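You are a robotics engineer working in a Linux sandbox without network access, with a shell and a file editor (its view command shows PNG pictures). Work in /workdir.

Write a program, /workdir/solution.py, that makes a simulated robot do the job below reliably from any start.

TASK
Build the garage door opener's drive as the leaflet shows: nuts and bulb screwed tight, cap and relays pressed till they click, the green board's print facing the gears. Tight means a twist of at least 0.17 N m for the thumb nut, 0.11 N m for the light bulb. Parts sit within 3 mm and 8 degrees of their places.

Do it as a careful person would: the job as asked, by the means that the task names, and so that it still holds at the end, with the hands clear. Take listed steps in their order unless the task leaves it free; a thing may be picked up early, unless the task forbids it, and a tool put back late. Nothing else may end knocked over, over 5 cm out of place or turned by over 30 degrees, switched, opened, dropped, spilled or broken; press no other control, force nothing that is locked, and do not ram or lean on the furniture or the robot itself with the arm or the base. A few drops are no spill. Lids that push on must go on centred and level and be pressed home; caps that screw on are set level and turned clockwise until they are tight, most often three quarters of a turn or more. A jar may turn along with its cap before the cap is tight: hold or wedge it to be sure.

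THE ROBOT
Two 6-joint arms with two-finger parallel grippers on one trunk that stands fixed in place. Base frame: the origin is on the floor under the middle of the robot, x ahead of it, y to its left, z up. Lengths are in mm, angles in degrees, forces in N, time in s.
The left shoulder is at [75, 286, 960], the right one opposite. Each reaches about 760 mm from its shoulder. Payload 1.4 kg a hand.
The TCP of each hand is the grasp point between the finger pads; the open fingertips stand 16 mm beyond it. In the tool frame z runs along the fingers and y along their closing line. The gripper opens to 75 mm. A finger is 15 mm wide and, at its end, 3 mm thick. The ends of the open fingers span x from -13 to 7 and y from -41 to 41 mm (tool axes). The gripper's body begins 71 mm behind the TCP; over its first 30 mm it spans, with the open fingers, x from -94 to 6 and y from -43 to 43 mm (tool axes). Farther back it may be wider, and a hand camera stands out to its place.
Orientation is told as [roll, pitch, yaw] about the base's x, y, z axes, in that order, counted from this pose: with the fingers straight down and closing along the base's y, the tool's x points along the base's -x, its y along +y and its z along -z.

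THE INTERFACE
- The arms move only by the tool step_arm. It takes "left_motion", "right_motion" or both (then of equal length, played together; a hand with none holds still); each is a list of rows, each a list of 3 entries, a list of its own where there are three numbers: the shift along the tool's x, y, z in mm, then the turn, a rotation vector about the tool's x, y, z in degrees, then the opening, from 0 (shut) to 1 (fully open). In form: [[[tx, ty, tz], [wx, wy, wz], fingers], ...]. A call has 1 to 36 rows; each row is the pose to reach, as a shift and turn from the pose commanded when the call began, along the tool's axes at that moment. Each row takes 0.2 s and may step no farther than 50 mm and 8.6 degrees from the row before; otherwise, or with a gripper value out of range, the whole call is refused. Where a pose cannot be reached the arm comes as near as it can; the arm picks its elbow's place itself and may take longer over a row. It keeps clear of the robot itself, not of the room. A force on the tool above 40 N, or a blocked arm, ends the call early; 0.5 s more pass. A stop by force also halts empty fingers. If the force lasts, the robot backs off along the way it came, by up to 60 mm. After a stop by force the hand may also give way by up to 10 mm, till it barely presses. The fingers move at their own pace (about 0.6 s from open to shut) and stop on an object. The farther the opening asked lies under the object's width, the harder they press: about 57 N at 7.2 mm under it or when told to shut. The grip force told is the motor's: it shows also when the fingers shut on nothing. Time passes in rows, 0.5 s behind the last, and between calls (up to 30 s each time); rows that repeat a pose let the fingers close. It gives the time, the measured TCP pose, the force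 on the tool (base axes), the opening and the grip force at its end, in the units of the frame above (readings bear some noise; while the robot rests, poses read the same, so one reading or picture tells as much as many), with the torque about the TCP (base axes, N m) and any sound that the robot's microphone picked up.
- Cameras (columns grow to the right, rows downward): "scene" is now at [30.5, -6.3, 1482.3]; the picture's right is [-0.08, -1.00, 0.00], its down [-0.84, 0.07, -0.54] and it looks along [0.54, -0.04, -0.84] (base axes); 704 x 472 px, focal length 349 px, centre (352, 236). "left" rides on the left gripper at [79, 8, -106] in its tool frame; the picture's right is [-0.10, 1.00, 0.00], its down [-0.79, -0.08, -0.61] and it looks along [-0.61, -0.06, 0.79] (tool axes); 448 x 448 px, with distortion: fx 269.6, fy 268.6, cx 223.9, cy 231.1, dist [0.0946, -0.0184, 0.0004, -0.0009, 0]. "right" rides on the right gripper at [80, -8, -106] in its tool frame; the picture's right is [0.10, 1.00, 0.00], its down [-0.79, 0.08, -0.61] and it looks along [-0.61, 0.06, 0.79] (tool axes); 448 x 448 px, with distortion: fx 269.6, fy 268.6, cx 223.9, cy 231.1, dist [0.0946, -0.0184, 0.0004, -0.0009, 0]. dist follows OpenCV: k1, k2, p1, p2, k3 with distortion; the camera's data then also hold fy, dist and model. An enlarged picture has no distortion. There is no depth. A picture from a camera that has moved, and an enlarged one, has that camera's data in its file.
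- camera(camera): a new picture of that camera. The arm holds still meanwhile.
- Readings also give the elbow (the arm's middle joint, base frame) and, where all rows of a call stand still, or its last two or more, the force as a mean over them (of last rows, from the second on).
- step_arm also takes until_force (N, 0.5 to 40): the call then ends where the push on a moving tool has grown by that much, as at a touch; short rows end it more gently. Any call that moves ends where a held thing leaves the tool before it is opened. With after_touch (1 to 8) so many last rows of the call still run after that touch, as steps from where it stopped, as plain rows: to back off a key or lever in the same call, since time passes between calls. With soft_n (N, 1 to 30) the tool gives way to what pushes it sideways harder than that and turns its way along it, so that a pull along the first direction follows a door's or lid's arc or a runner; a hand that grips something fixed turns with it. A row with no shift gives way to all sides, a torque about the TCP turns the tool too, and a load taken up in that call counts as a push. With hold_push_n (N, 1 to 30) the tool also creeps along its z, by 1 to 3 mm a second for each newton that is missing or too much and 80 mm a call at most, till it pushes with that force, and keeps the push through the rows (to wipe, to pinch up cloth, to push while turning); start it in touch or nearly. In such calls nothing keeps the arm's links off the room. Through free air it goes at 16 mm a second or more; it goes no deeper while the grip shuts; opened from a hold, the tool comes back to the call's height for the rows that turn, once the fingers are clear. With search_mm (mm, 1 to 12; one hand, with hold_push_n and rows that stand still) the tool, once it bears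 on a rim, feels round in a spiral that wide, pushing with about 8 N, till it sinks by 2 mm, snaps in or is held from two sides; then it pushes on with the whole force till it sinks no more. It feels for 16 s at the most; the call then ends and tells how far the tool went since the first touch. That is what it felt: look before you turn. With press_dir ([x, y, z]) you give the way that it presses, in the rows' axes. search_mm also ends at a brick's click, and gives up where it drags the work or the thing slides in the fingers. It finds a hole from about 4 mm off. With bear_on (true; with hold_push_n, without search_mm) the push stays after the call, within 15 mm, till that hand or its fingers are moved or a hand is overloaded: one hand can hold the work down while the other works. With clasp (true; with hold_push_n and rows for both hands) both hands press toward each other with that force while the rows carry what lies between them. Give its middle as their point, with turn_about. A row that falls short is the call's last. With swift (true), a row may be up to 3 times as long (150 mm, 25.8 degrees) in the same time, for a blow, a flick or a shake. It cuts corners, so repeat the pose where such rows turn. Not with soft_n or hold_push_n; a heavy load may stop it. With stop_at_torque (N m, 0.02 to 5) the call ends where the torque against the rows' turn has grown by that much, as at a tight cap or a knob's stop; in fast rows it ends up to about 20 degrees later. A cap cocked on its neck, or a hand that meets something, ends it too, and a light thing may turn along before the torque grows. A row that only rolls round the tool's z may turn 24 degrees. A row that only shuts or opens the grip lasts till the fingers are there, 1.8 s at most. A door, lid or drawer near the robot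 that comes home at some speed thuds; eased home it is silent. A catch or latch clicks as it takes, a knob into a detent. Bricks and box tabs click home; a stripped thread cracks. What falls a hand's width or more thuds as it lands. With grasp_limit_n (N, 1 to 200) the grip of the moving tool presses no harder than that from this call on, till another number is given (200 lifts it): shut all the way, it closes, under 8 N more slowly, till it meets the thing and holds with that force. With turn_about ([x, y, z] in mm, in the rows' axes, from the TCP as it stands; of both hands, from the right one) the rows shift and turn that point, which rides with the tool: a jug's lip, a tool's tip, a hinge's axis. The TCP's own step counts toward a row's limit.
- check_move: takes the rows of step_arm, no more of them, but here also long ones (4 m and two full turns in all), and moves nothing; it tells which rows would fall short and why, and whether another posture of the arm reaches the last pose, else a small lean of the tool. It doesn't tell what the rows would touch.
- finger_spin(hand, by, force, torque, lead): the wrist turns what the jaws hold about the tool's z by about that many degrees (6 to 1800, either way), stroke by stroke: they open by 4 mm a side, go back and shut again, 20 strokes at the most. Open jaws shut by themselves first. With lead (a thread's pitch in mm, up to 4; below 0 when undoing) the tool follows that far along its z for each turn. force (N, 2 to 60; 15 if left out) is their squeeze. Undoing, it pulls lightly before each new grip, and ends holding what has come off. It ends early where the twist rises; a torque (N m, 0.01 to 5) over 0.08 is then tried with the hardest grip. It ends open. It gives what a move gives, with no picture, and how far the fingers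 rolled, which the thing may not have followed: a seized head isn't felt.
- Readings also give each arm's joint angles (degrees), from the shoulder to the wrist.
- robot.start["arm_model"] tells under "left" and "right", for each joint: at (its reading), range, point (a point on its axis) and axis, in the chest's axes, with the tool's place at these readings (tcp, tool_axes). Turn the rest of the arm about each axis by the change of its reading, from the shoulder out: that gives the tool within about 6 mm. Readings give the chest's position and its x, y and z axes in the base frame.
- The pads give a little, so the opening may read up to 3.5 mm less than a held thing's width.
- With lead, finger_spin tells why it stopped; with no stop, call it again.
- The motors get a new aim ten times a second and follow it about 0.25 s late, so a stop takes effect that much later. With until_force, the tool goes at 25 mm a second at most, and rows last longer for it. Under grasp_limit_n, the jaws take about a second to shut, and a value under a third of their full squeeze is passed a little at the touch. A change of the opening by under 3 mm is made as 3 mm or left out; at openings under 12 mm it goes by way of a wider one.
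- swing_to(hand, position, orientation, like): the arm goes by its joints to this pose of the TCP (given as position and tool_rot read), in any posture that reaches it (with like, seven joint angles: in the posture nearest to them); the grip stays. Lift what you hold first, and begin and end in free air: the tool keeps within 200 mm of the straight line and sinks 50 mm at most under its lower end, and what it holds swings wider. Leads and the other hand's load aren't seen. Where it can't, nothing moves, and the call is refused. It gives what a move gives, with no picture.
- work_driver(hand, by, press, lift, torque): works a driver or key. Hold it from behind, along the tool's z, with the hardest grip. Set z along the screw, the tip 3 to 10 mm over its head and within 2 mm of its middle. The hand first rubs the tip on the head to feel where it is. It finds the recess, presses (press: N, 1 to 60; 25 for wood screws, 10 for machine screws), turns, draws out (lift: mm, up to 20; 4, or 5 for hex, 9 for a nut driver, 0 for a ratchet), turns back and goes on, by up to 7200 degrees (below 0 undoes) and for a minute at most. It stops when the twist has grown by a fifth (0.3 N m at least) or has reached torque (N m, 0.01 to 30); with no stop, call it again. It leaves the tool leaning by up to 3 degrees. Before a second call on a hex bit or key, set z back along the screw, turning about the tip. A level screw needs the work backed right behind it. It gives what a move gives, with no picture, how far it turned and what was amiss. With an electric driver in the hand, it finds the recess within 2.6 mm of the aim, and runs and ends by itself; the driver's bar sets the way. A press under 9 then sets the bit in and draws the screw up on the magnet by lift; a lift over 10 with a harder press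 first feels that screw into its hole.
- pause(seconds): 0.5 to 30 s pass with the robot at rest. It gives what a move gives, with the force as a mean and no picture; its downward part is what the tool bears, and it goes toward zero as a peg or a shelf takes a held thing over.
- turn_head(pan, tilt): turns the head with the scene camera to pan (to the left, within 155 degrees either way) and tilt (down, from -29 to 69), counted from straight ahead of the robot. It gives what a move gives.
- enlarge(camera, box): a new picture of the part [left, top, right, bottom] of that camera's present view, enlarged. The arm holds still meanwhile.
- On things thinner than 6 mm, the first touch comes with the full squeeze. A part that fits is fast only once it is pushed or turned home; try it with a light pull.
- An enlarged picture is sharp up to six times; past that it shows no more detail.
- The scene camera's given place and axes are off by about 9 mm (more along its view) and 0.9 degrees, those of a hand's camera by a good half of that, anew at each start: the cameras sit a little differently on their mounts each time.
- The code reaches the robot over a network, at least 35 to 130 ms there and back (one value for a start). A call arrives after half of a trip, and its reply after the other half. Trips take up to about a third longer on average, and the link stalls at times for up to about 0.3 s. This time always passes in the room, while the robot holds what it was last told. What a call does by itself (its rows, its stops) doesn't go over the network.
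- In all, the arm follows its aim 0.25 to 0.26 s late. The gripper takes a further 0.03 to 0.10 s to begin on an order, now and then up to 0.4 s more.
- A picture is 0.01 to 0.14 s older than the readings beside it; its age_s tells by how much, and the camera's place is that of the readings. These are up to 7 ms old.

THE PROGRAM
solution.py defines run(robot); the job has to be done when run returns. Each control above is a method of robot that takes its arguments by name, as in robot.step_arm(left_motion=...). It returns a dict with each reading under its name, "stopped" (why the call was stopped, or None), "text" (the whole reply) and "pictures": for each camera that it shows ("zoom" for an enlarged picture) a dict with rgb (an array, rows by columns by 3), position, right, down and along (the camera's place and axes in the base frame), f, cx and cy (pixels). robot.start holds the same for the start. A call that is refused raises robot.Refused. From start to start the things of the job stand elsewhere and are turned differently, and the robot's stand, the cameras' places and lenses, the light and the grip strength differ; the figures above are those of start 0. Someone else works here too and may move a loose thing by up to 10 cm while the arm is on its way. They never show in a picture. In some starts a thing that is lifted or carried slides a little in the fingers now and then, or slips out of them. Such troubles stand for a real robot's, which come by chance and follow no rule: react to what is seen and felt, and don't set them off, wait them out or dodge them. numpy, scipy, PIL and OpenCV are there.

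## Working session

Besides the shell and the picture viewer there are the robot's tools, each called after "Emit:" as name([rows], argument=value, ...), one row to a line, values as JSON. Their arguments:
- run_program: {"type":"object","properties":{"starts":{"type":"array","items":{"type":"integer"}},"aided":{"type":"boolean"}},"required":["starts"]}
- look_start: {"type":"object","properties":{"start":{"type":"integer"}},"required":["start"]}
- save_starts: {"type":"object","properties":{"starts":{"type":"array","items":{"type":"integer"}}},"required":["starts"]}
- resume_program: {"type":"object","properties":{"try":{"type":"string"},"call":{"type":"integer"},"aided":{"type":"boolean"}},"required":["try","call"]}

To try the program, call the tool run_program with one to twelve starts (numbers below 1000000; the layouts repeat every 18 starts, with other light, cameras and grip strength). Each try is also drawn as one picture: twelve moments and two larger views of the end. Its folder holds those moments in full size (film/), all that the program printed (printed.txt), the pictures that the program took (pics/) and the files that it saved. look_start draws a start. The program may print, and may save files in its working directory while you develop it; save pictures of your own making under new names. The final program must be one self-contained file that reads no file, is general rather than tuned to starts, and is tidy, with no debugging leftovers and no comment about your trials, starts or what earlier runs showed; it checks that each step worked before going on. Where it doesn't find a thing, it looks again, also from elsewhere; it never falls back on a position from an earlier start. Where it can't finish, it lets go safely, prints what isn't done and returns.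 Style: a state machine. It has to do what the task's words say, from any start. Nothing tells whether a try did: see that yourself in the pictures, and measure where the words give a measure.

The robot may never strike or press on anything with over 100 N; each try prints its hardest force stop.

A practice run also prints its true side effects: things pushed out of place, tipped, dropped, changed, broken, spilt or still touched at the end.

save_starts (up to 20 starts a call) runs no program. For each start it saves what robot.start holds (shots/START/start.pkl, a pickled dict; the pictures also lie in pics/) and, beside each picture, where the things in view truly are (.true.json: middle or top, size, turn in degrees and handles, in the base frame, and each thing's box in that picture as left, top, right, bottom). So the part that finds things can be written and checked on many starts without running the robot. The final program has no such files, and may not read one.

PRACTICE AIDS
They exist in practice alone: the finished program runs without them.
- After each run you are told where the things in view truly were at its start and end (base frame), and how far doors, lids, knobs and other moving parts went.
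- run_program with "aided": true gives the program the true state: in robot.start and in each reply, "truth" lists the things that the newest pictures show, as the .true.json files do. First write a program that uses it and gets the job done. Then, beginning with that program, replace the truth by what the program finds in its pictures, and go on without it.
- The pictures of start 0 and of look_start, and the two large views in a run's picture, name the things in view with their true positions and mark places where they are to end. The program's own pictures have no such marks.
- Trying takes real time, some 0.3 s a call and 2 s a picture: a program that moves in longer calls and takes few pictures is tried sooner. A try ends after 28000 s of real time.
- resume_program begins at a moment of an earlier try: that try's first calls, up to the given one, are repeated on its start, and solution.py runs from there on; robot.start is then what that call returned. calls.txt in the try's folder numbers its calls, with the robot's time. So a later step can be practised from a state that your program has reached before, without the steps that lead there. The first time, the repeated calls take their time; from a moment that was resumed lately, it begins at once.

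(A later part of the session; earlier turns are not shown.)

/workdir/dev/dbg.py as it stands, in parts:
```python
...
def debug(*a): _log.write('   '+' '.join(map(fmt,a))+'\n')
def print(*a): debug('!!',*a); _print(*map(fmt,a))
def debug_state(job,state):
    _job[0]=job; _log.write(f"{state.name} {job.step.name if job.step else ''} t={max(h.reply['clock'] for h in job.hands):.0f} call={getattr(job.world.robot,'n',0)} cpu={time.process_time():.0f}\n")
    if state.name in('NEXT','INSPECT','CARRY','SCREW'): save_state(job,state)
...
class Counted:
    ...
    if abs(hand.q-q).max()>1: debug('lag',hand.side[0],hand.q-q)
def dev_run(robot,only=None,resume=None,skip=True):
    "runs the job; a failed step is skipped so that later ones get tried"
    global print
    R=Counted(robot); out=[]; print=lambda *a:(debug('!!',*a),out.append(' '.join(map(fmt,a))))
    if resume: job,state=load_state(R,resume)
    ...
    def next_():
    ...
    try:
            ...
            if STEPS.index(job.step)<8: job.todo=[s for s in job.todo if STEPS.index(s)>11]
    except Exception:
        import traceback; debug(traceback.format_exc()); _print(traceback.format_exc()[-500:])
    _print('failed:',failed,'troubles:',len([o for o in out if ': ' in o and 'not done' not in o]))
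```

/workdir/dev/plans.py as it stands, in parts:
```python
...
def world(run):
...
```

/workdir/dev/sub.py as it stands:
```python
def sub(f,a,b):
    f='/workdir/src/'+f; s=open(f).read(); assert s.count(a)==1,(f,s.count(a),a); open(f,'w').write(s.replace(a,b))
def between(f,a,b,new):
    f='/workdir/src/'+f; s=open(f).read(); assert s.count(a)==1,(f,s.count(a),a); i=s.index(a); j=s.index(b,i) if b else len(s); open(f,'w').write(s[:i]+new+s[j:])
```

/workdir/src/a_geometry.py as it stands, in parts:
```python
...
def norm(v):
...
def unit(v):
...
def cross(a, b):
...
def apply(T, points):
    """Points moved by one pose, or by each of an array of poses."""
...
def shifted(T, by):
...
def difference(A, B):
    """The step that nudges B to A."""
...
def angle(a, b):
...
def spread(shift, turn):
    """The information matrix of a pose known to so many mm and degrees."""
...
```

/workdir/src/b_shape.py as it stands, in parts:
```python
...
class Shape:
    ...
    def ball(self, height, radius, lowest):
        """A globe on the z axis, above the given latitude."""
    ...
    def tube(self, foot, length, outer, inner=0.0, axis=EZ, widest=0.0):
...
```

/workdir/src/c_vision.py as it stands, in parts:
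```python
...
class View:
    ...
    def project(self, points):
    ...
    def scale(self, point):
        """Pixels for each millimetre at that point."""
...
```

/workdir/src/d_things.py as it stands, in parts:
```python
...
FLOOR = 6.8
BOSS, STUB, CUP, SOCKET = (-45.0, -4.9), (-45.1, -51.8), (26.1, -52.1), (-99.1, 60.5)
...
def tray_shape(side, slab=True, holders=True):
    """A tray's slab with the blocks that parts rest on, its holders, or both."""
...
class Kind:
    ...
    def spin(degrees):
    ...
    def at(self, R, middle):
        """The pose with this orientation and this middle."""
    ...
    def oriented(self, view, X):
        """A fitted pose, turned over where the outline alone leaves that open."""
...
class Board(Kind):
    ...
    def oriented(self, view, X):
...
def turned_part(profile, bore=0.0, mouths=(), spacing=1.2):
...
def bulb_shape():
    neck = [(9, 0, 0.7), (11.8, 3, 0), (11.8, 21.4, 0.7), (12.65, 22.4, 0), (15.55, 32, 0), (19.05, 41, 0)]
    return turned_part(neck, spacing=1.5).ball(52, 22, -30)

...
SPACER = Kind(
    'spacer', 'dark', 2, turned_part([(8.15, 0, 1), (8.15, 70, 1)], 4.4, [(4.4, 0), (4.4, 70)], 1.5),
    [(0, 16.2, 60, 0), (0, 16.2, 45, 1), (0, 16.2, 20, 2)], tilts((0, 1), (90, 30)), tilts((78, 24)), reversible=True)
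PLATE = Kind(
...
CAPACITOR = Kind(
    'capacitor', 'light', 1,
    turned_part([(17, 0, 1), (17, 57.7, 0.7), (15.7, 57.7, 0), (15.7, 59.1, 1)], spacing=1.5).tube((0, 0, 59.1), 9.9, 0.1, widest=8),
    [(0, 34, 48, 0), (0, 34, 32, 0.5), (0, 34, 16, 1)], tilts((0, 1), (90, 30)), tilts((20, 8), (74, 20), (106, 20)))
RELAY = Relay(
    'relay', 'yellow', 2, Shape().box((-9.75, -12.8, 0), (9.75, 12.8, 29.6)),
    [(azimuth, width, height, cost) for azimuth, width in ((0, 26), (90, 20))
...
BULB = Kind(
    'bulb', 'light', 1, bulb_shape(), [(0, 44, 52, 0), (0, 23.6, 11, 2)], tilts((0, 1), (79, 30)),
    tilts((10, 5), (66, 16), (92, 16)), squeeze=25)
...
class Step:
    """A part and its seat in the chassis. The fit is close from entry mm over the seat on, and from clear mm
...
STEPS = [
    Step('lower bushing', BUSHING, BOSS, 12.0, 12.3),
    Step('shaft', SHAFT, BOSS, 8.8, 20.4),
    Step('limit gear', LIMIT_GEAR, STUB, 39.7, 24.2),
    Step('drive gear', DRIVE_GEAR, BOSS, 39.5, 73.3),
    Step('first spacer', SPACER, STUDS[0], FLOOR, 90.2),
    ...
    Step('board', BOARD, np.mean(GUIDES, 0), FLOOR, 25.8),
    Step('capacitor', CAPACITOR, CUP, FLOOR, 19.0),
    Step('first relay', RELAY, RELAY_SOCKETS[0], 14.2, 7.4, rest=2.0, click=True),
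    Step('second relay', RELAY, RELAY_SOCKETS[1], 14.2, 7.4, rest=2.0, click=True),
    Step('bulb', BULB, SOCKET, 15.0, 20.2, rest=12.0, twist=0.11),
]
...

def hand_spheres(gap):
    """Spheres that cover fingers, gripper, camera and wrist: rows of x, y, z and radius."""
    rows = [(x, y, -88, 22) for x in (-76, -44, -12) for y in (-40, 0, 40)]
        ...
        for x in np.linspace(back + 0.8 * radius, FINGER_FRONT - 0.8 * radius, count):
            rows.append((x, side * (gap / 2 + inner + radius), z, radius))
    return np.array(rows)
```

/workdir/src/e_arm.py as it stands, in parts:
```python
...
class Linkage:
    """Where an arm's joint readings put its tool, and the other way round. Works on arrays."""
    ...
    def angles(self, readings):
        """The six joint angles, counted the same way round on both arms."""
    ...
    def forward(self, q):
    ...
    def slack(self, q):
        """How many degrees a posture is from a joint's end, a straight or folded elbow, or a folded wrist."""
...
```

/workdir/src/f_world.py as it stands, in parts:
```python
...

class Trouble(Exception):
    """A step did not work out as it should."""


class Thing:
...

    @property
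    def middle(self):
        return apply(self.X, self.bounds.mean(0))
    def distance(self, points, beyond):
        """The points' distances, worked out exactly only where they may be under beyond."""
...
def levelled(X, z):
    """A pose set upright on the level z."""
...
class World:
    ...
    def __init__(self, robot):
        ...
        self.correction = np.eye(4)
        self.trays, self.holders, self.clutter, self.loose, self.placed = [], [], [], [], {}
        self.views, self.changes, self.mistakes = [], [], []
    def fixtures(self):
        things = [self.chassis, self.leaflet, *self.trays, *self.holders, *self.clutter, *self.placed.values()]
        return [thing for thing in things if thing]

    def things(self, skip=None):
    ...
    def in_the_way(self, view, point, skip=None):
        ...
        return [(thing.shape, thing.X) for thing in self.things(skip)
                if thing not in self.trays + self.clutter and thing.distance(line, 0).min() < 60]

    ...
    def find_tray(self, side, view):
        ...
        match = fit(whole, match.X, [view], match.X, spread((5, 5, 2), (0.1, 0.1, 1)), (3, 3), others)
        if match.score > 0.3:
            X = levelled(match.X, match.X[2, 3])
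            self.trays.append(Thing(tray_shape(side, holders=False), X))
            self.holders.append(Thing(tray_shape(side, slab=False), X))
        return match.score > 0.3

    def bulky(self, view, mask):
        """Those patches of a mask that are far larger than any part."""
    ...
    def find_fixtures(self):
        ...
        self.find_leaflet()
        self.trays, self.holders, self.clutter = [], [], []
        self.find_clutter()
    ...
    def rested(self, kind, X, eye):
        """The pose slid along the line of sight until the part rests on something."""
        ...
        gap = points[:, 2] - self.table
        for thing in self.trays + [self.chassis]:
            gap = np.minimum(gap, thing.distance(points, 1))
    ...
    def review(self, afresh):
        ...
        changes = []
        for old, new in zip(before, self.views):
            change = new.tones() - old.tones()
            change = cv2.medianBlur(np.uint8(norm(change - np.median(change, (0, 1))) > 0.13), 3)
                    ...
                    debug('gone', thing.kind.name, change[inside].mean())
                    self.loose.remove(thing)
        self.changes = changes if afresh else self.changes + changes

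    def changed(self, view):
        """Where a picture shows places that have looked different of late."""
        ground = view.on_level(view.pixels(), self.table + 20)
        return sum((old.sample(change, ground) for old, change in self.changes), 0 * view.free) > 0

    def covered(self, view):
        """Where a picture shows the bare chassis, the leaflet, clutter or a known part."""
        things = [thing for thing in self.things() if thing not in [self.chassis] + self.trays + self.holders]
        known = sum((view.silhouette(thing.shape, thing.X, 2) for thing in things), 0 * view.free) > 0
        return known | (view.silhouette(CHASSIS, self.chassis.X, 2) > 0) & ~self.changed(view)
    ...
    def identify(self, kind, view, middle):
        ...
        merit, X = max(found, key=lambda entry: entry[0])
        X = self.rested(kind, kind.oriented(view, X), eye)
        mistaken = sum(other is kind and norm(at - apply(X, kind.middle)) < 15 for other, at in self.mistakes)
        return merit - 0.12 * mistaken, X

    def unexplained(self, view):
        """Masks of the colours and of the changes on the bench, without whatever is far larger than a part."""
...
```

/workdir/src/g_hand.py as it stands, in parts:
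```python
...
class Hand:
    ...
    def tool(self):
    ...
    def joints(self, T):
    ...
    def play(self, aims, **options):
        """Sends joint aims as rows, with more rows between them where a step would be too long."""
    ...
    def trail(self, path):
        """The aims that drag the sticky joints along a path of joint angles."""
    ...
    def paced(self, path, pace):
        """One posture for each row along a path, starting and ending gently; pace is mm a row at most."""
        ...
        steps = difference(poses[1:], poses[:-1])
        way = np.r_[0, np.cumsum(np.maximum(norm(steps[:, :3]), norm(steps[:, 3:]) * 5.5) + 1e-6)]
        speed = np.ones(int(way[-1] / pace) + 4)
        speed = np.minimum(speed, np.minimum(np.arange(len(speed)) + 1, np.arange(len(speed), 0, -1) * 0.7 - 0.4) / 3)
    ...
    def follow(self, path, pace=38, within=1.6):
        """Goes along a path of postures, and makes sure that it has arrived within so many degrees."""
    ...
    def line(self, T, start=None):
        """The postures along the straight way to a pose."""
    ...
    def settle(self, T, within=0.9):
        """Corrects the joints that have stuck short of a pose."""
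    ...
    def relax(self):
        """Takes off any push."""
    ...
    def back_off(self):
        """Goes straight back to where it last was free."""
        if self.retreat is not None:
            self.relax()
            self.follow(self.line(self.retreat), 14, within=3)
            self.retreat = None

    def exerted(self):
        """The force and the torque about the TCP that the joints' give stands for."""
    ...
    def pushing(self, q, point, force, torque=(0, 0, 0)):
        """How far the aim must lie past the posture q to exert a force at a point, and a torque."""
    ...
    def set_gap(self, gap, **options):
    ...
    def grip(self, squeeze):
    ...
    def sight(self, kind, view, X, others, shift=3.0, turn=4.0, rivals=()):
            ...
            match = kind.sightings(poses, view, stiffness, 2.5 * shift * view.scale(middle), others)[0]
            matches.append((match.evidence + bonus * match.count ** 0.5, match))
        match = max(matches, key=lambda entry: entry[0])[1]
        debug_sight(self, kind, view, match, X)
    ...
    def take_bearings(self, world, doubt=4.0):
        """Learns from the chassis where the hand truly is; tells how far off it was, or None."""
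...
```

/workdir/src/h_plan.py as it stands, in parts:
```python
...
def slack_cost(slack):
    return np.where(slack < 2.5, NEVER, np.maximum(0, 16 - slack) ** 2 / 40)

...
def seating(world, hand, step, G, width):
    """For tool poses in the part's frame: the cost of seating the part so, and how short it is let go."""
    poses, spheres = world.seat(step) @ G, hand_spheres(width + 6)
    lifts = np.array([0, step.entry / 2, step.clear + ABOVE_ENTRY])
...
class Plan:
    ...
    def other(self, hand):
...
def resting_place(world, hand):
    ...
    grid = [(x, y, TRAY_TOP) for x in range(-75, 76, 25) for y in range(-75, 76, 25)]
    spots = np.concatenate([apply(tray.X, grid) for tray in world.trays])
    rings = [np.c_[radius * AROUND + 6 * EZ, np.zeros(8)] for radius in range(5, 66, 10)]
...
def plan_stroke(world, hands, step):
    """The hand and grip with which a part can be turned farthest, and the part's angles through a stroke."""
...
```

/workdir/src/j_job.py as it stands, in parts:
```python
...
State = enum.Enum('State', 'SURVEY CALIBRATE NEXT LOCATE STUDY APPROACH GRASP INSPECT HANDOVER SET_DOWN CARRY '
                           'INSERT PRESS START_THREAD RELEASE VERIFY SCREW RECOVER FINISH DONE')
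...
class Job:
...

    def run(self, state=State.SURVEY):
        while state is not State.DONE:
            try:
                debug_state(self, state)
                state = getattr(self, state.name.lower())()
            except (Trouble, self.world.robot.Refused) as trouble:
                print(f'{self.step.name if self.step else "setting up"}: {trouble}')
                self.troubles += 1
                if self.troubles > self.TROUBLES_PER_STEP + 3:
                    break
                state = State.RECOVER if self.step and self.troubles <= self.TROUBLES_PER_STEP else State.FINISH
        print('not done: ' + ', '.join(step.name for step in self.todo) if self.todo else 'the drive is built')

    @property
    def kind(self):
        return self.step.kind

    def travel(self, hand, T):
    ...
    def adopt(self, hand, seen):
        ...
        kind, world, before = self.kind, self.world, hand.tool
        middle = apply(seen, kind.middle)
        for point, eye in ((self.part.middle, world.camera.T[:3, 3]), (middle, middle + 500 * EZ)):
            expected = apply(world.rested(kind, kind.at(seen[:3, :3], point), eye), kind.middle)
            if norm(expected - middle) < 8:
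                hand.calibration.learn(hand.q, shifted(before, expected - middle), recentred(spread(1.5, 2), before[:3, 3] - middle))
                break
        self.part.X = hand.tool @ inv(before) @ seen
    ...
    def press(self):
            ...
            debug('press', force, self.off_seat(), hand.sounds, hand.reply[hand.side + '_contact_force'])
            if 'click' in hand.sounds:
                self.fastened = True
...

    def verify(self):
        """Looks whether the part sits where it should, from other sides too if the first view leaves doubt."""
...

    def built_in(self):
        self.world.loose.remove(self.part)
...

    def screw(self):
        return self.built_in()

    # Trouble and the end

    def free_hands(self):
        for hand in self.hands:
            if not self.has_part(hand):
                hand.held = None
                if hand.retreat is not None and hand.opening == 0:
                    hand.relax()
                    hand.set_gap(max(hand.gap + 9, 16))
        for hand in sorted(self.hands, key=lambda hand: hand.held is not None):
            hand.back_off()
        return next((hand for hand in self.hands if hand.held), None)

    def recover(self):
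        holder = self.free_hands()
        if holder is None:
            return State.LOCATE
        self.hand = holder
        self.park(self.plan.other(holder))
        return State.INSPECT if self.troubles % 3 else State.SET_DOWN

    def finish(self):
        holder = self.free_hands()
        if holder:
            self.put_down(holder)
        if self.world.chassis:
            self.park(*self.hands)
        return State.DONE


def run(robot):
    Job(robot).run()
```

```bash
cd /workdir; grep -n '^NEXT\|!!\|gone\|chassis [0-9]' runs/012_start3/log.txt | cut -c1-150 | head -70
```

```text
2:   chassis 0.77 [0.24 -0.01 -0.23 -0.10 0.09 0.06]
14:NEXT  t=76 call=50 cpu=33
16:   chassis 0.77 [0.01 0.01 -0.00 0.00 0.00 0.01]
45:NEXT lower bushing t=123 call=86 cpu=39
47:   gone plate 0.42
48:   gone limit gear 0.94
49:   gone drive gear 0.38
50:   gone spacer 0.70
51:   gone spacer 0.75
52:   gone shaft 0.63
53:   chassis 0.21 [-6.2 -1.9 -0.0 0.0 0.0 -0.3]
54:   chassis 0.76 [0.01 -0.06 -0.00 -0.03 0.02 0.02]
55:   chassis 0.76 [0.02 0.00 -0.00 -0.00 0.00 0.00]
88:NEXT shaft t=226 call=132 cpu=105
90:   chassis 0.78 [-0.00 -0.01 -0.00 -0.00 0.00 0.01]
117:NEXT limit gear t=274 call=167 cpu=110
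119:   chassis 0.78 [-0.02 -0.01 -0.00 -0.00 0.00 0.01]
148:NEXT drive gear t=322 call=203 cpu=115
150:   chassis 0.79 [-0.02 -0.03 -0.00 -0.00 0.00 0.02]
240:   !! first spacer: the part does not go in
281:   !! first spacer: the part does not sit in its place
284:   chassis 0.73 [-0.26 0.14 -0.00 0.00 0.00 0.15]
381:   !! first spacer: the part has been put down to be taken anew
384:   gone spacer 0.96
385:   chassis 0.74 [-0.23 0.13 -0.00 0.00 0.00 0.14]
439:   !! first spacer: the other hand does not see the part
445:   !! first spacer: the part has been put down to be taken anew
448:   gone spacer 0.95
449:   chassis 0.73 [-0.23 0.13 -0.00 0.00 0.00 0.14]
463:   !! first spacer: the part does not sit in its place
466:   chassis 0.73 [-0.23 0.13 -0.00 0.00 0.00 0.14]
472:   !! first spacer: the part is no longer where it was
476:   chassis 0.73 [-0.23 0.13 -0.00 0.00 0.00 0.14]
492:   !! first spacer: the chassis is not to be seen
533:   !! first spacer: the chassis is not to be seen
536:   !! first spacer: the part has been put down to be taken anew
539:   gone spacer 1.00
540:   gone spacer 0.82
541:   chassis 0.73 [-0.23 0.13 -0.00 0.00 0.00 0.14]
639:   !! first spacer: the part does not go in
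641:   !! not done: first spacer, second spacer, plate, upper bushing, first thumb nut, second thumb nut, sprocket, cap, board, capacitor, first relay
642:NEXT first spacer t=1221 call=789 cpu=177
644:   !! the drive is built
```

```bash
cd /workdir; grep -n '^NEXT\|!!\|gone\|chassis [0-9]' runs/012_start109/log.txt | cut -c1-150 | awk '!s[substr($0,index($0,":"))]++' | head -60
```

```text
2:   chassis 0.76 [0.12 0.01 -0.14 -0.04 0.03 -0.01]
15:NEXT  t=73 call=53 cpu=30
17:   chassis 0.76 [0.00 0.00 -0.00 -0.00 0.00 0.00]
106:NEXT board t=249 call=177 cpu=39
108:   chassis 0.74 [0.00 -0.01 0.00 0.00 0.00 0.01]
196:   !! capacitor: the part does not go in
342:   !! capacitor: the part has been put down to be taken anew
345:   gone capacitor 0.96
346:   chassis 0.74 [0.02 -0.02 -0.00 0.00 0.00 0.01]
508:   chassis 0.74 [0.03 -0.03 -0.00 0.00 0.00 0.02]
670:   chassis 0.73 [-0.09 -0.06 -0.00 0.00 0.00 0.02]
752:   !! not done: capacitor, first relay, second relay, bulb
753:NEXT capacitor t=1477 call=973 cpu=92
755:   chassis 0.73 [0.01 -0.06 -0.00 0.00 0.00 0.03]
801:NEXT first relay t=1558 call=1029 cpu=103
850:NEXT second relay t=1641 call=1087 cpu=107
852:   chassis 0.72 [0.01 -0.06 0.00 0.00 0.00 0.02]
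897:   !! bulb: the part does not sit in its place
900:   gone thumb nut 0.33
901:   chassis 0.69 [-0.35 0.08 -0.00 0.00 0.00 0.19]
910:   !! bulb: the part is no longer where it was
913:   chassis 0.68 [-0.36 0.08 -0.00 0.00 0.00 0.19]
922:   !! bulb: the left arm has fallen short
925:   chassis 0.68 [-0.35 0.08 -0.00 0.00 0.00 0.19]
934:   chassis 0.69 [-0.34 0.07 -0.00 0.00 0.00 0.19]
974:   chassis 0.69 [-3.0 1.3 -0.0 0.0 -0.0 1.4]
985:   chassis 0.71 [0.00 -0.03 -0.00 0.00 0.00 0.01]
995:   chassis 0.70 [0.00 -0.03 -0.00 0.00 0.00 0.01]
1003:   chassis 0.70 [-0.00 -0.03 -0.00 0.00 0.00 0.01]
1020:   !! bulb: the left arm was stopped: stopped in row 4 (left hand): the held thing left the tool; the commanded pose is now the measured one
1023:   chassis 0.25 [-5.7 -1.0 0.0 -0.0 -0.0 -0.6]
1024:   chassis 0.69 [-0.01 -0.04 0.01 -0.05 -0.01 -0.02]
1025:   chassis 0.52 [1.6 -0.1 0.0 0.0 0.0 -0.8]
1034:   chassis 0.53 [0.08 -0.09 0.00 0.00 -0.00 -0.08]
1041:   !! not done: bulb
1042:NEXT bulb t=2016 call=1327 cpu=188
1044:   !! the drive is built
```

```bash
cd /workdir; sed -n 14,60p runs/012_start3/log.txt | cut -c1-150; ls runs/012_start3; ls runs/012_start3/film; grep -n . runs/012_start3/calls.txt | sed -n 50,92p | cut -c1-110
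```

```text
NEXT  t=76 call=50 cpu=33
LOCATE lower bushing t=76 call=50 cpu=33
   chassis 0.77 [0.01 0.01 -0.00 0.00 0.00 0.01]
STUDY lower bushing t=76 call=53 cpu=35
   #9 sight l 0.85 210 [-2.7 -0.9 -1.6] turn 0.50
APPROACH lower bushing t=84 call=56 cpu=36
   #10 sight l 0.86 201 [0.2 1.6 -0.1] turn 0.20
   pick left 6.33 lean 20 width 26 40 seat 5.96 tilt 0.53 [423.4 179.7 745.1]
   #11 sight l 0.86 210 [0.00 -0.15 -0.02] turn 0.10
GRASP lower bushing t=93 call=62 cpu=38
   reached [0.3 -1.1 0.1]
   closed 24.60 26 [0.42 -0.77 0.30]
INSPECT lower bushing t=99 call=66 cpu=38
   #12 sight l 0.82 198 [0.33 -0.14 -0.42] turn 0.30
   seat cost 6.38 0.00 held [4.3 0.1 24.3] [-0.34 -0.00 -0.94]
CARRY lower bushing t=99 call=67 cpu=39
   #13 bearings l 0.73 867 [1.0 0.3 0.1 -0.1 -0.0 0.1]
   #14 sight l 0.86 198 [0.11 -0.02 -0.08] turn 0.00
INSERT lower bushing t=102 call=70 cpu=39
   #15 bearings l 0.72 707 [-0.7 -1.2 -0.6 -0.0 0.1 -0.0]
   aligned 0 [0.9 -0.8 17.7] [0.00 0.00 0.00]
   lowered 0 [-0.8 -0.7 7.1] entry 12.30
   lowered 0 [-0.0 0.1 4.1] entry 12.30
   lowered 1 [-1.4 -1.9 3.8] entry 12.30
   lowered 2 [-0.5 -1.4 3.9] entry 12.30
   lowered 3 [-0.4 0.2 3.5] entry 12.30
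RELEASE lower bushing t=118 call=80 cpu=39
VERIFY lower bushing t=122 call=83 cpu=39
   #16 bearings l 0.72 747 [-0.22 -0.51 -0.27 -0.03 0.18 -0.06]
   #17 sight l 0.85 154 [0.20 -0.00 0.64] turn 0.30
   verify 0.85 [0.01 0.15 0.64] [0.20 0.64 0.33]
NEXT lower bushing t=123 call=86 cpu=39
LOCATE shaft t=123 call=86 cpu=40
   gone plate 0.42
   gone limit gear 0.94
   gone drive gear 0.38
   gone spacer 0.70
   gone spacer 0.75
   gone shaft 0.63
   chassis 0.21 [-6.2 -1.9 -0.0 0.0 0.0 -0.3]
   chassis 0.76 [0.01 -0.06 -0.00 -0.03 0.02 0.02]
   chassis 0.76 [0.02 0.00 -0.00 -0.00 0.00 0.00]
   found plate [1.4 0.0] [522.1 299.3 745.9]
   found limit gear [1.1 0.0] [418.8 247.0 736.6]
   found drive gear [0.35 0.58 0.41 0.40 0.33 0.43 0.97 0.00] [525.8 193.0 736.9]
   found spacer [0.7 0.8 0.6 0.5 0.8 1.4 0.0] [610.3 190.8 736.8]
   found spacer [0.7 0.8 0.6 0.5 0.8 1.4 0.0] [608.2 263.1 736.6]
calls.txt
dbg
film
film.png
log.txt
pics
printed.txt
solution.py
st
00_0s.png
01_38s.png
02_76s.png
03_129s.png
04_213s.png
05_296s.png
06_408s.png
07_560s.png
08_740s.png
09_914s.png
10_1069s.png
11_1221s.png
50:50 76.0 s step_arm
51:51 76.6 s enlarge
52:52 76.8 s enlarge
53:53 77.0 s enlarge
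54:54 80.0 s step_arm
55:55 83.9 s step_arm
56:56 84.0 s enlarge
57:57 87.0 s step_arm
58:58 88.8 s step_arm
59:59 88.9 s enlarge
60:60 91.0 s step_arm
61:61 92.6 s step_arm
62:62 92.8 s enlarge
63:63 93.6 s step_arm
64:64 95.7 s step_arm
65:65 96.7 s step_arm
66:66 98.9 s step_arm
67:67 99.0 s enlarge
68:68 102.1 s step_arm
69:69 102.2 s enlarge
70:70 102.4 s enlarge
71:71 104.0 s step_arm
72:72 104.2 s enlarge
73:73 105.1 s step_arm
74:74 105.9 s step_arm
75:75 106.7 s step_arm
76:76 108.5 s step_arm
77:77 110.0 s step_arm
78:78 112.6 s step_arm
79:79 115.2 s step_arm
80:80 117.8 s step_arm
81:81 119.0 s step_arm
82:82 120.1 s step_arm
83:83 121.9 s step_arm
84:84 122.9 s step_arm
85:85 123.0 s enlarge
86:86 123.3 s enlarge
87:87 129.1 s step_arm
88:88 129.3 s enlarge
89:89 129.4 s enlarge
90:90 129.6 s enlarge
91:91 129.8 s enlarge
92:92 130.0 s enlarge
```

```bash
cd /workdir; ls runs/012_start3/pics | sed -n 20,45p | tr '\n' ' '; cd dev; python mont.py /tmp/m.png 2 0.8 ../runs/012_start3/pics/051_zoom.png ../runs/012_start3/pics/088_zoom.png ../runs/012_start3/pics/052_zoom.png ../runs/012_start3/pics/089_zoom.png
```

```text
010_zoom.png 011_zoom.json 011_zoom.png 012_zoom.json 012_zoom.png 013_zoom.json 013_zoom.png 014_zoom.json 014_zoom.png 015_zoom.json 015_zoom.png 016_zoom.json 016_zoom.png 017_zoom.json 017_zoom.png 019_zoom.json 019_zoom.png 020_zoom.json 020_zoom.png 021_zoom.json 021_zoom.png 022_zoom.json 022_zoom.png 023_zoom.json 023_zoom.png 025_zoom.json Traceback (most recent call last):
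  File "/workdir/dev/mont.py", line 13, in <module>
    mont(sys.argv[4:],sys.argv[1],int(sys.argv[2]),float(sys.argv[3]))
    ~~~~^^^^^^^^^^^^^^^^^^^^^^^^^^^^^^^^^^^^^^^^^^^^^^^^^^^^^^^^^^^^^^
  File "/workdir/dev/mont.py", line 4, in mont
    ims=[Image.open(f).convert('RGB') if isinstance(f,str) else Image.fromarray(f) for f in files]
         ~~~~~~~~~~^^^
    fp = builtins.open(filename, "rb")
FileNotFoundError: [Errno 2] No such file or directory: '../runs/012_start3/pics/051_zoom.png'
```

View /tmp/m.png

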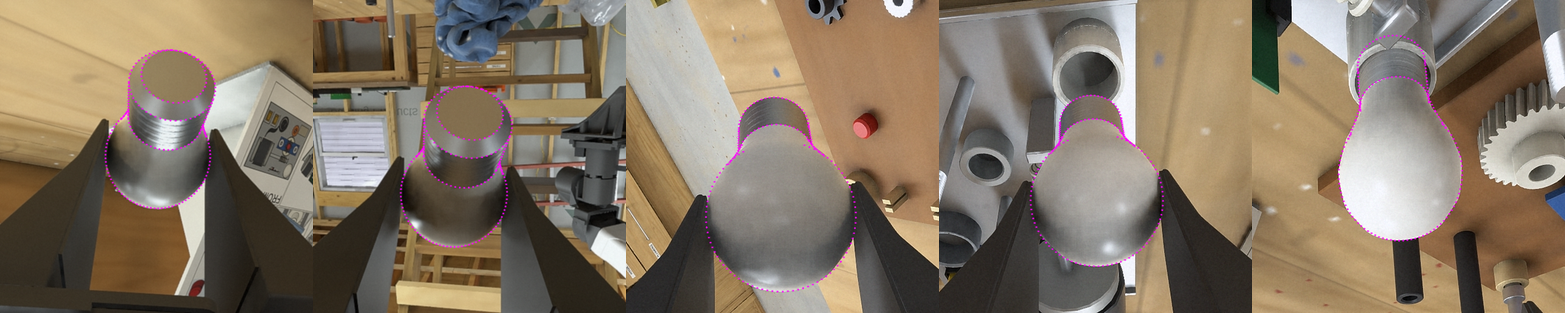

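```bash
cd /workdir; python - <<'E'
import json,glob
for f in sorted(glob.glob('runs/012_start3/pics/*.json'))[:70]:
    d=json.load(open(f)); 
    if d['position'][2]>1300: print(f[-13:-5],round(d['f']),round(d['cx']),round(d['cy']),end=' | ')
E
```

```text
00_scene 336 352 236 | 04_scene 336 352 236 | 005_zoom 520 353 244 | 006_zoom 1469 319 223 | 007_zoom 1983 317 289 | 008_zoom 917 353 557 | 009_zoom 336 352 236 | 010_zoom 763 682 234 | 011_zoom 1678 864 236 | 012_zoom 755 34 240 | 013_zoom 1688 -253 216 | 014_zoom 763 682 234 | 015_zoom 755 34 240 | 016_zoom 2008 1048 257 | 017_zoom 2005 -310 424 | 019_zoom 2005 -316 -50 | 020_zoom 2008 -57 191 | 021_zoom 2005 -471 156 | 022_zoom 2008 934 48 | 023_zoom 2008 1275 239 | 025_zoom 2008 779 263 | 026_zoom 2005 -424 546 | 027_zoom 2008 -201 78 | 028_zoom 2008 1096 466 | 030_zoom 2008 -631 -48 | 031_zoom 2005 764 457 | 062_zoom 763 682 234 | 063_zoom 755 34 240 | 064_zoom 2005 316 293 | 107_zoom 763 682 234 | 108_zoom 755 34 240 | 109_zoom 2005 316 293 | 110_zoom 527 353 239 | 111_zoom 1517 370 222 | 112_zoom 1866 408 289 | 113_zoom 1866 408 289 | 114_zoom 2005 1050 263 | 115_zoom 2008 952 48 | 116_zoom 2005 298 257 | 117_zoom 2008 606 335 | 119_zoom 2008 92 257 | 120_zoom 2005 644 179 | 122_zoom 2008 773 448 | 124_zoom 2005 1110 472 | 
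```

```bash
cd /workdir/dev; python mont.py /tmp/m.png 2 0.9 ../runs/012_start3/pics/062_zoom.png ../runs/012_start3/pics/107_zoom.png
```

```text
(no output)
```

View /tmp/m.png

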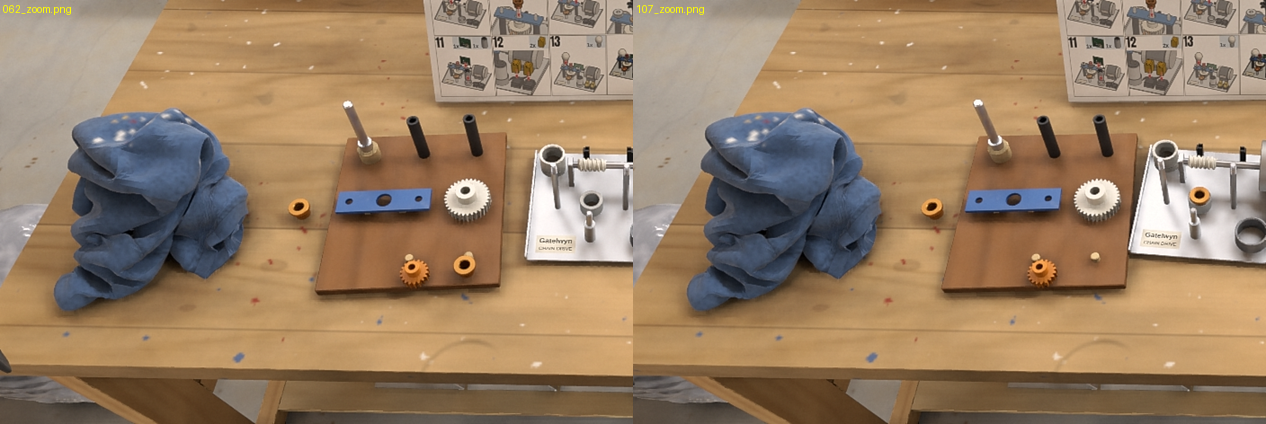

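```bash
cd /workdir/dev; python - <<'E'
from sub import *
# dimensions
sub('d_things.py',"""    neck = [(9, 0, 0.7), (11.8, 3, 0), (11.8, 21.4, 0.7), (12.65, 22.4, 0), (15.55, 32, 0), (19.05, 41, 0)]
    return turned_part(neck, spacing=1.5).ball(52, 22, -30)""","""    neck = [(9.6, 0, 0.7), (13.2, 3.7, 0), (13.2, 21.9, 0.7), (15.86, 32, 0), (19.5, 41.8, 0)]
    return turned_part(neck, spacing=1.5).ball(53.07, 22.5, -30)""")
sub('d_things.py',"turned_part([(8.15, 0, 1), (8.15, 70, 1)], 4.4","turned_part([(7.95, 0, 1), (7.95, 70, 1)], 4.4")
sub('d_things.py',"[(0, 16.2, 60, 0), (0, 16.2, 45, 1), (0, 16.2, 20, 2)]","[(0, 16, 60, 0), (0, 16, 45, 1), (0, 16, 20, 2)]")
sub('d_things.py',"""    turned_part([(17, 0, 1), (17, 57.7, 0.7), (15.7, 57.7, 0), (15.7, 59.1, 1)], spacing=1.5).tube((0, 0, 59.1), 9.9, 0.1, widest=8),
    [(0, 34, 48, 0), (0, 34, 32, 0.5), (0, 34, 16, 1)]""","""    turned_part([(17.5, 0, 1), (17.5, 58.2, 0.7), (16.1, 58.2, 0), (16.1, 59.85, 1)], spacing=1.5).tube(
        59.85 * EZ, 9.9, 0.1, widest=8),
    [(0, 35, 48, 0), (0, 35, 32, 0.5), (0, 35, 16, 1)]""")
sub('d_things.py',"Shape().box((-9.75, -12.8, 0), (9.75, 12.8, 29.6))","Shape().box((-10, -12.8, 0), (10, 12.8, 29.6))")
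sub('d_things.py',"[(0, 44, 52, 0), (0, 23.6, 11, 2)]","[(0, 45, 53, 0), (0, 26.4, 12, 2)]")
sub('d_things.py',"Step('capacitor', CAPACITOR, CUP, FLOOR, 19.0)","Step('capacitor', CAPACITOR, CUP, 7.5, 18.3)")
sub('d_things.py',"RELAY_SOCKETS[0], 14.2, 7.4, rest=2.0","RELAY_SOCKETS[0], 15.7, 5.9, rest=2.0")
sub('d_things.py',"RELAY_SOCKETS[1], 14.2, 7.4, rest=2.0","RELAY_SOCKETS[1], 15.7, 5.9, rest=2.0")
sub('d_things.py',"Step('bulb', BULB, SOCKET, 15.0, 20.2, rest=12.0","Step('bulb', BULB, SOCKET, 17.0, 18.2, rest=8.0")
sub('d_things.py','''def hand_spheres(gap):
    """Spheres that cover fingers, gripper, camera and wrist: rows of x, y, z and radius."""''','''def hand_spheres(gap, shut=None):
    """Spheres that cover fingers, gripper, camera and wrist: rows of x, y, z and radius. The fingertips may be
    covered at a second gap as well."""''')
sub('d_things.py',"""            rows.append((x, side * (gap / 2 + inner + radius), z, radius))
""","""            rows.append((x, side * (gap / 2 + inner + radius), z, radius))
            if shut is not None and z > 5:
                rows.append((x, side * (shut / 2 + inner + radius), z, radius))
""")
sub('h_plan.py',"poses, spheres = world.seat(step) @ G, hand_spheres(width + 6)","poses, spheres = world.seat(step) @ G, hand_spheres(width + 6, width)")
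sub('h_plan.py',"np.maximum(0, 16 - slack) ** 2 / 40)","np.maximum(0, 16 - slack) ** 2 / 18)")
# pacing, backing off
sub('g_hand.py',"""        way = np.r_[0, np.cumsum(np.maximum(norm(steps[:, :3]), norm(steps[:, 3:]) * 5.5) + 1e-6)]
""","""        lengths = [norm(steps[:, :3]), 5.5 * norm(steps[:, 3:]), 4 * abs(np.diff(path, axis=0)).max(1)]
        way = np.r_[0, np.cumsum(np.max(lengths, 0) + 1e-6)]
""")
sub('g_hand.py','''        """Goes straight back to where it last was free."""
        if self.retreat is not None:
            self.relax()
            self.follow(self.line(self.retreat), 14, within=3)
            self.retreat = None
''','''        """Goes straight back to where it last was free, or as far that way as it reaches."""
        if self.retreat is not None:
            self.relax()
            path, self.retreat = self.line(self.retreat), None
            path = path[np.isfinite(path).all(1)]
            if len(path):
                self.follow(path, 14, within=3)
''')
# trays follow
between('f_world.py',"        if match.score > 0.3:\n            X = levelled(match.X, match.X[2, 3])","    def bulky","""        if match.score > 0.3:
            X = levelled(match.X, match.X[2, 3])
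            self.trays[side] = Thing(tray_shape(side, holders=False), X)
            self.holders[side] = Thing(tray_shape(side, slab=False), X)
        return match.score > 0.3

""")
s=open('/workdir/src/f_world.py').read()
s=s.replace("self.trays, self.holders, self.clutter, self.loose, self.placed = [], [], [], [], {}","self.trays, self.holders, self.placed, self.clutter, self.loose = {}, {}, {}, [], []")
s=s.replace("""        things = [self.chassis, self.leaflet, *self.trays, *self.holders, *self.clutter, *self.placed.values()]
""","""        things = [self.chassis, self.leaflet, *self.trays.values(), *self.holders.values(), *self.clutter,
                  *self.placed.values()]
""")
s=s.replace("if thing not in self.trays + self.clutter and","if thing not in [*self.trays.values(), *self.clutter] and")
s=s.replace("self.trays, self.holders, self.clutter = [], [], []","self.trays, self.holders, self.clutter = {}, {}, []")
s=s.replace("for thing in self.trays + [self.chassis]:","for thing in (self.chassis, *self.trays.values()):")
s=s.replace("""        things = [thing for thing in self.things() if thing not in [self.chassis] + self.trays + self.holders]
""","""        things = set(self.things()) - {self.chassis, *self.trays.values(), *self.holders.values()}
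""")
s=s.replace("""        for old, new in zip(before, self.views):
""","""        for side, old, new in zip(self.ZONES, before, self.views):
""")
s=s.replace("""                    self.loose.remove(thing)
        self.changes""","""                    self.loose.remove(thing)
            tray, still = self.trays[side], spread((20, 20, 0.01), (0.01, 0.01, 5))
            then, now = (fit(tray.shape, tray.X, [view], tray.X, still) for view in (old, new))
            if now.score < 0.7 * then.score or norm(difference(now.X, then.X)) > 1.5:
                debug('tray moved', side, now.score, then.score, difference(now.X, then.X))
                self.find_tray(side, new)
        self.changes""")
s=s.replace("""        X = self.rested(kind, kind.oriented(view, X), eye)
""","""        X = self.rested(kind, kind.oriented(view, X), eye)
        for seat in [self.seat(step) for step in STEPS if step.kind is kind and step not in self.placed]:
            if norm(np.subtract(*view.project(apply(np.array([X, seat]), [kind.middle])[:, 0]))) < 8 * view.scale(middle):
                X = kind.at(X[:3, :3], apply(seat, kind.middle))
""")
open('/workdir/src/f_world.py','w').write(s)
sub('h_plan.py',"for tray in world.trays])","for tray in world.trays.values()])")
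# job
sub('f_world.py','''class Trouble(Exception):
    """A step did not work out as it should."""
''','''class Trouble(Exception):
    """A step did not work out as it should."""
''')
sub('j_job.py',"""            if 'click' in hand.sounds:""","""            if 'snap' in hand.sounds or 'click' in hand.sounds:""")
between('j_job.py',"    def verify(self):","    def built_in",'''    def on_axis(self, view, X):
        """A sighted pose, slid along the line of sight toward the seat's axis by what the distance is in doubt."""
        middle = apply(X, self.kind.middle)
        ray, aside = unit(middle - view.T[:3, 3]), (middle - self.world.seat(self.step)[:3, 3])[:2]
        return shifted(X, ray * np.clip(-aside @ ray[:2] / (ray[:2] @ ray[:2] + 0.04), -4, 4))

    def verify(self):
        """Looks whether the part sits where it should, from other sides too if the first view leaves doubt."""
        hand, part, views, misplaced = self.hand, self.part, [], None
        hand.set_gap(max(hand.gap, 55))
        while len(views) < 3:
            hand = self.view_closely(part, views) if views else hand
            self.bearings(hand, 6.0 if views else 4.0)
            view, match = self.sight(hand, part, 4, 3)
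            views.append(view)
            X = self.on_axis(view, match.X)
            debug('verify', match.score, apply(inv(self.world.chassis.X), X[:3, 3]) - self.step.seat[:3, 3], np.array(self.misplaced(X)))
            if match.score > SEEN and self.near_seat(X, 2.6):
                part.X, self.hand = X, hand
                return State.SCREW if self.step.twist and not self.fastened else self.built_in()
            if match.score > SEEN + 0.15:
                misplaced = match.X
        if misplaced is None:
            self.world.loose.remove(part)
            raise Trouble('the part is not to be seen in its place')
        part.X = misplaced
        return self.setback('the part does not sit in its place', State.APPROACH)

''')
between('j_job.py',"    def run(self, state=State.SURVEY):","    @property\n    def kind",'''    def run(self, state=State.SURVEY):
        while state is not State.DONE and self.troubles <= self.TROUBLES_PER_STEP + 3:
            try:
                debug_state(self, state)
                state = getattr(self, state.name.lower())()
            except (Trouble, self.world.robot.Refused) as trouble:
                state = self.setback(trouble, State.RECOVER)
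        print('not done: ' + ', '.join(step.name for step in self.todo) if self.todo else 'the drive is built')

    def setback(self, trouble, state):
        """Tells of a trouble, and goes on with that state unless there have been too many."""
        print(f'{self.step.name if self.step else "setting up"}: {trouble}')
        self.troubles += 1
        return state if self.step and self.troubles <= self.TROUBLES_PER_STEP else State.FINISH

''')
sub('j_job.py',"""        middle = apply(seen, kind.middle)
        for point, eye in""","""        middle = apply(seen, kind.middle)
        if world.chassis.distance(middle[None] * (1, 1, 0) + world.table * EZ, 1)[0] < 0.5:
            hand.take_bearings(world, 8.0)
            self.part.X = hand.tool @ inv(before) @ seen
            return
        for point, eye in""")
sub('g_hand.py',"""            matches.append((match.evidence + bonus * match.count ** 0.5, match))
""","""            matches.append((match.evidence + bonus * match.count ** 0.5, match))
""")
E
grep -n 'trays' /workdir/src/*.py fake.py plans.py | cut -c1-160; cd /workdir; sed -n 853,897p runs/012_start109/log.txt | cut -c1-140
```

```text
/workdir/src/f_world.py:54:        self.trays, self.holders, self.placed, self.clutter, self.loose = {}, {}, {}, [], []
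/workdir/src/f_world.py:58:        things = [self.chassis, self.leaflet, *self.trays.values(), *self.holders.values(), *self.clutter,
/workdir/src/f_world.py:72:                if thing not in [*self.trays.values(), *self.clutter] and thing.distance(line, 0).min() < 60]
/workdir/src/f_world.py:167:            self.trays[side] = Thing(tray_shape(side, holders=False), X)
/workdir/src/f_world.py:179:        """Takes each bulky, coloured thing beside the trays for a heap to keep clear of."""
/workdir/src/f_world.py:197:        self.trays, self.holders, self.clutter = {}, {}, []
/workdir/src/f_world.py:209:        for thing in (self.chassis, *self.trays.values()):
/workdir/src/f_world.py:226:            tray, still = self.trays[side], spread((20, 20, 0.01), (0.01, 0.01, 5))
/workdir/src/f_world.py:240:        things = set(self.things()) - {self.chassis, *self.trays.values(), *self.holders.values()}
/workdir/src/h_plan.py:214:    spots = np.concatenate([apply(tray.X, grid) for tray in world.trays.values()])
/workdir/src/j_job.py:86:        raise Trouble('the chassis and its trays are not to be seen')
plans.py:35:        d=t.distance(p,99)-sp[:,3]; nm=t.kind.name if t.kind else 'chassis' if t is W.chassis else 'leaflet' if t is W.leaflet else 'tray' if t in W
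STUDY bulb t=1647 call=1091 cpu=108
   #210 sight r 0.61 125 [-4.7 -0.2 -0.8] turn 0.90
APPROACH bulb t=1654 call=1094 cpu=109
   #211 sight r 0.60 99 [1.8 -4.1 -0.3] turn 0.90
   pick right 12.85 lean 120 width 44.00 58.00 seat 1000.00 tilt 80.54 [646.9 -229.1 765.2]
   #212 sight r 0.47 112 [-0.12 -0.27 -0.98] turn 1.40
GRASP bulb t=1664 call=1100 cpu=113
   reached [4.6 2.2 3.3]
   closed 42.50 44.00 [3.9 1.4 3.6]
INSPECT bulb t=1671 call=1105 cpu=113
   #213 sight r 0.52 113 [-1.0 -0.7 0.1] turn 0.80
   seat cost 1011.55 0.00 held [41.9 0.5 -20.8] [-0.87 -0.02 0.48]
HANDOVER bulb t=1671 call=1106 cpu=113
   #214 sight r 0.52 109 [0.5 -0.2 -1.4] turn 1.90
   #215 sight l 0.65 49 [-1.9 13.1 6.4] turn 3.80
   #216 sight l 0.62 52 [0.3 -1.3 -0.3] turn 1.50
   reached [-0.26 0.69 0.79]
   closed 43.60 44.00 [-0.17 -0.00 0.91]
INSPECT bulb t=1696 call=1121 cpu=113
   #217 sight l 0.57 84 [-0.87 0.12 -0.53] turn 1.00
   seat cost 0.10 0.00 held [10.1 -0.0 59.5] [-0.19 0.00 -0.98]
CARRY bulb t=1696 call=1122 cpu=113
   #218 bearings l 0.76 639 [0.2 -2.0 1.5 -0.4 -0.1 -0.2]
   #219 sight l 0.61 84 [-0.7 0.7 1.0] turn 2.10
INSERT bulb t=1701 call=1125 cpu=114
   #220 bearings l 0.73 553 [0.3 2.1 -0.7 0.0 0.0 0.2]
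   aligned 0 [-0.1 0.4 24.6] [0.00 0.00 0.00]
   lowered 0 [-1.5 2.9 19.8] entry 20.20
   lowered 1 [-1.6 2.8 14.8] entry 20.20
   lag l [-0.0 -1.1 -1.7 3.1 0.6 -0.2]
   lowered 0 [-1.6 2.6 13.7] entry 20.20
START_THREAD bulb t=1710 call=1131 cpu=114
   started -35.00 [-0.5 4.9 13.2] [13.4 -1.5 -1.9 0.3 3.4 0.0]
RELEASE bulb t=1712 call=1132 cpu=114
VERIFY bulb t=1716 call=1135 cpu=114
   #221 bearings l 0.75 615 [0.9 -1.3 0.7 0.0 -0.2 -0.1]
   #222 sight l 0.67 77 [1.9 2.7 1.8] turn 2.30
   verify 0.67 [-3.3 3.4 15.1] [3.3 15.0 2.3]
   #223 bearings l 0.73 345 [0.7 -1.5 0.5 -0.1 0.1 -0.5]
   #224 sight l 0.57 93 [-4.6 0.3 1.1] turn 3.90
   verify 0.57 [-0.4 -7.0 14.4] [4.6 14.3 3.9]
   #225 bearings l 0.79 218 [0.1 1.1 -0.4 0.0 -0.1 -0.8]
   #226 sight l 0.65 93 [-2.5 -3.8 0.9] turn 3.50
   verify 0.65 [5.7 -3.6 14.2] [4.5 14.1 3.5]
   !! bulb: the part does not sit in its place
```

```bash
cd /workdir/dev; python - <<'E'
from load import *
st=pickle.load(open(glob.glob('/workdir/shots/*/start.pkl')[0],'rb'))
L=Linkage(st,'left'); print(L.limits,L.kink,L.upper,L.fore,L.wrist)
for r,ns in (('012_start109',(218,220,221,223,225)),):
    for n in ns:
        d=pickle.load(open(f'/workdir/runs/{r}/dbg/{n}.pkl','rb')); print(n,d['q'],L.slack(d['q']),d['tool'][:3,3])
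E
grep -h 'TEXT' /workdir/runs/012_start*/log.txt | grep -v 'stops so far: [0-9]*$' | sed -E 's/[0-9.]+/N/g' | sort | uniq -c | sort -rn | head -20 | cut -c1-260; grep -h lag /workdir/runs/012_start116/log.txt | head -20
```

```text
[[-148.  -88.    2.  -88.    2. -118.]
 [ 173.  118.  175.   88.  178.  118.]] 13.75480479961817 264.0301878165692 252.2304105496433 73.93565133026961
218 [  8.95  51.74  55.8   69.61  82.01 -78.36] 18.38617491568641 [542.06 256.47 865.36]
220 [  9.29  50.51  63.05  62.14  82.8  -78.45] 25.858234242629294 [541.75 254.26 845.13]
221 [   8.59   50.1    59.97   72.13   82.44 -114.28] 3.720587459871254 [542.06 258.68 860.95]
223 [  8.06  19.76 106.88  13.55  94.01  -0.11] 44.11535103212971 [522.94 258.19 903.19]
225 [ 18.69  37.27  77.08  51.96 130.31  65.93] 36.04347395566909 [529.74 236.76 900.78]
      3    TEXT stops so far: N / stopped in row N (left hand): the arm was blocked; the commanded pose is now the measured one
      3    TEXT heard: snap
      1    TEXT stopped in row N (left hand): the held thing left the tool; the commanded pose is now the measured one
      1    TEXT heard: thud, thud / stops so far: N / stopped in row N (left hand): the held thing left the tool; the commanded pose is now the measured one
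   lag r [0.2 -0.2 1.3 -0.6 -0.0 0.2]
   lag r [-0.2 -0.8 1.3 -0.8 0.4 0.1]
   lag r [-0.3 -0.4 -0.8 1.3 -0.4 0.1]
   lag r [0.1 -0.2 -1.6 1.9 -0.2 0.0]
   lag r [0.1 -0.3 1.1 -0.3 -0.3 -0.1]
   lag r [-0.1 -0.3 -1.9 2.8 -0.2 0.1]
   lag r [0.0 0.9 -1.7 1.3 -0.1 0.1]
   lag r [0.1 -0.2 0.1 1.4 0.3 -0.0]
   lag l [0.0 -1.0 -0.6 2.0 -0.0 -0.1]
   lag l [0.1 -0.6 -0.4 1.6 0.2 -0.1]
   lag r [-0.1 -0.5 -0.6 1.2 0.2 -0.1]
   lag l [-0.2 -0.6 1.1 -0.9 -0.1 -0.1]
   lag l [-0.2 -0.5 1.0 -0.4 -0.0 0.1]
   lag l [0.1 -0.2 1.0 -0.8 0.0 -0.2]
   lag r [-0.1 -1.1 0.1 0.8 -0.2 -0.2]
   lag r [-0.0 -1.2 0.4 0.1 -0.3 0.1]
   lag r [0.1 -0.6 -0.9 1.5 0.3 -0.1]
   lag r [-0.1 -0.4 -1.1 1.3 -0.0 -0.0]
   lag r [0.0 -0.4 -1.1 1.4 -0.2 -0.1]
   lag r [0.0 -0.7 -0.7 1.7 -0.3 -0.2]
```

```bash
cd /workdir/dev; python - <<'E'
from sub import *
sub('j_job.py','''    def screw(self):
        return self.built_in()
''','''    def screw(self):
        step, kind, world, part = self.step, self.kind, self.world, self.part
        stroke = plan_stroke(world, self.hands, step)
        hand = self.hand = stroke.hand
        self.park(self.plan.other(hand))

        def grips():
            return shifted(world.seat(step), self.misplaced(part.X)[1] * EZ) @ kind.spin(stroke.angles) @ stroke.G

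        debug('stroke', hand.side, stroke.angles[[0, -1]], angle(stroke.G[:3, 2], -EZ))
        hand.set_gap(max(stroke.width + 14, 55))
        self.travel(hand, shifted(grips()[0], 35 * EZ))
        hand.retreat, squeeze, heights = hand.tool, 8, []
        self.bearings(hand, 6.0)
        hand.set_gap(stroke.width + 10)
        for count in range(40):
            hand.follow(hand.line(grips()[0]), 10)
            self.bearings(hand)
            view, match = self.sight(hand, part, 2, 2)
            part.X = self.on_axis(view, match.X)
            heights.append(self.misplaced(part.X)[1])
            hand.settle(grips()[0])
            hand.grip(squeeze)
            hand.sounds, said = '', []
            path = hand.joints(grips())
            aims = hand.trail(hand.paced(path, 30))
            aims += [hand.pushing(q, part.middle, -2 * EZ) for q in aims]
            for batch in np.array_split(aims, 3):
                hand.play(batch)
                wrench = hand.exerted()
                said += [np.round(wrench[:3]), round(wrench[5] + cross(hand.tool[:3, 3] - part.middle, wrench[:3])[2] / 1000, 2),
                         hand.reply[hand.side + '_torque'][2], round(float(difference(hand.linkage.forward(hand.aim - hand.sag), hand.read_pose)[5]), 1), '|']
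            debug('turn', count, 'h', heights[-1], 'sq', squeeze, hand.reply[hand.side + '_gripper_force'], hand.gap, *said, hand.sounds)
            hand.relax()
            hand.set_gap(stroke.width + 10)
            if 'crack' in hand.sounds or squeeze > 60:
                break
            if count > 3 and heights[-4] - heights[-1] < 0.5:
                squeeze = round(squeeze * 1.3)
            hand.follow(path[::-1])
        hand.back_off()
        return self.built_in()
''')
s=open('dbg.py').read()
s=s.replace("def debug_state(job,state):\n","T0=time.time(); LIMIT=[1800]\nclass Late(Exception): pass\ndef debug_state(job,state):\n    if time.time()-T0>LIMIT[0]: raise Late()\n")
s=s.replace("    except Exception:\n","    except Late: debug('LATE'); _print('late at',job.step.name)\n    except Exception:\n")
s=s.replace("def dev_run(robot,only=None,resume=None,skip=True):","def dev_run(robot,only=None,resume=None,skip=True,limit=1800,troubles=2):")
s=s.replace("    R=Counted(robot); out=[];","    LIMIT[0]=limit; Job.TROUBLES_PER_STEP=troubles; R=Counted(robot); out=[];")
open('dbg.py','w').write(s)
E
cd /workdir
```

```text
(no output)
```

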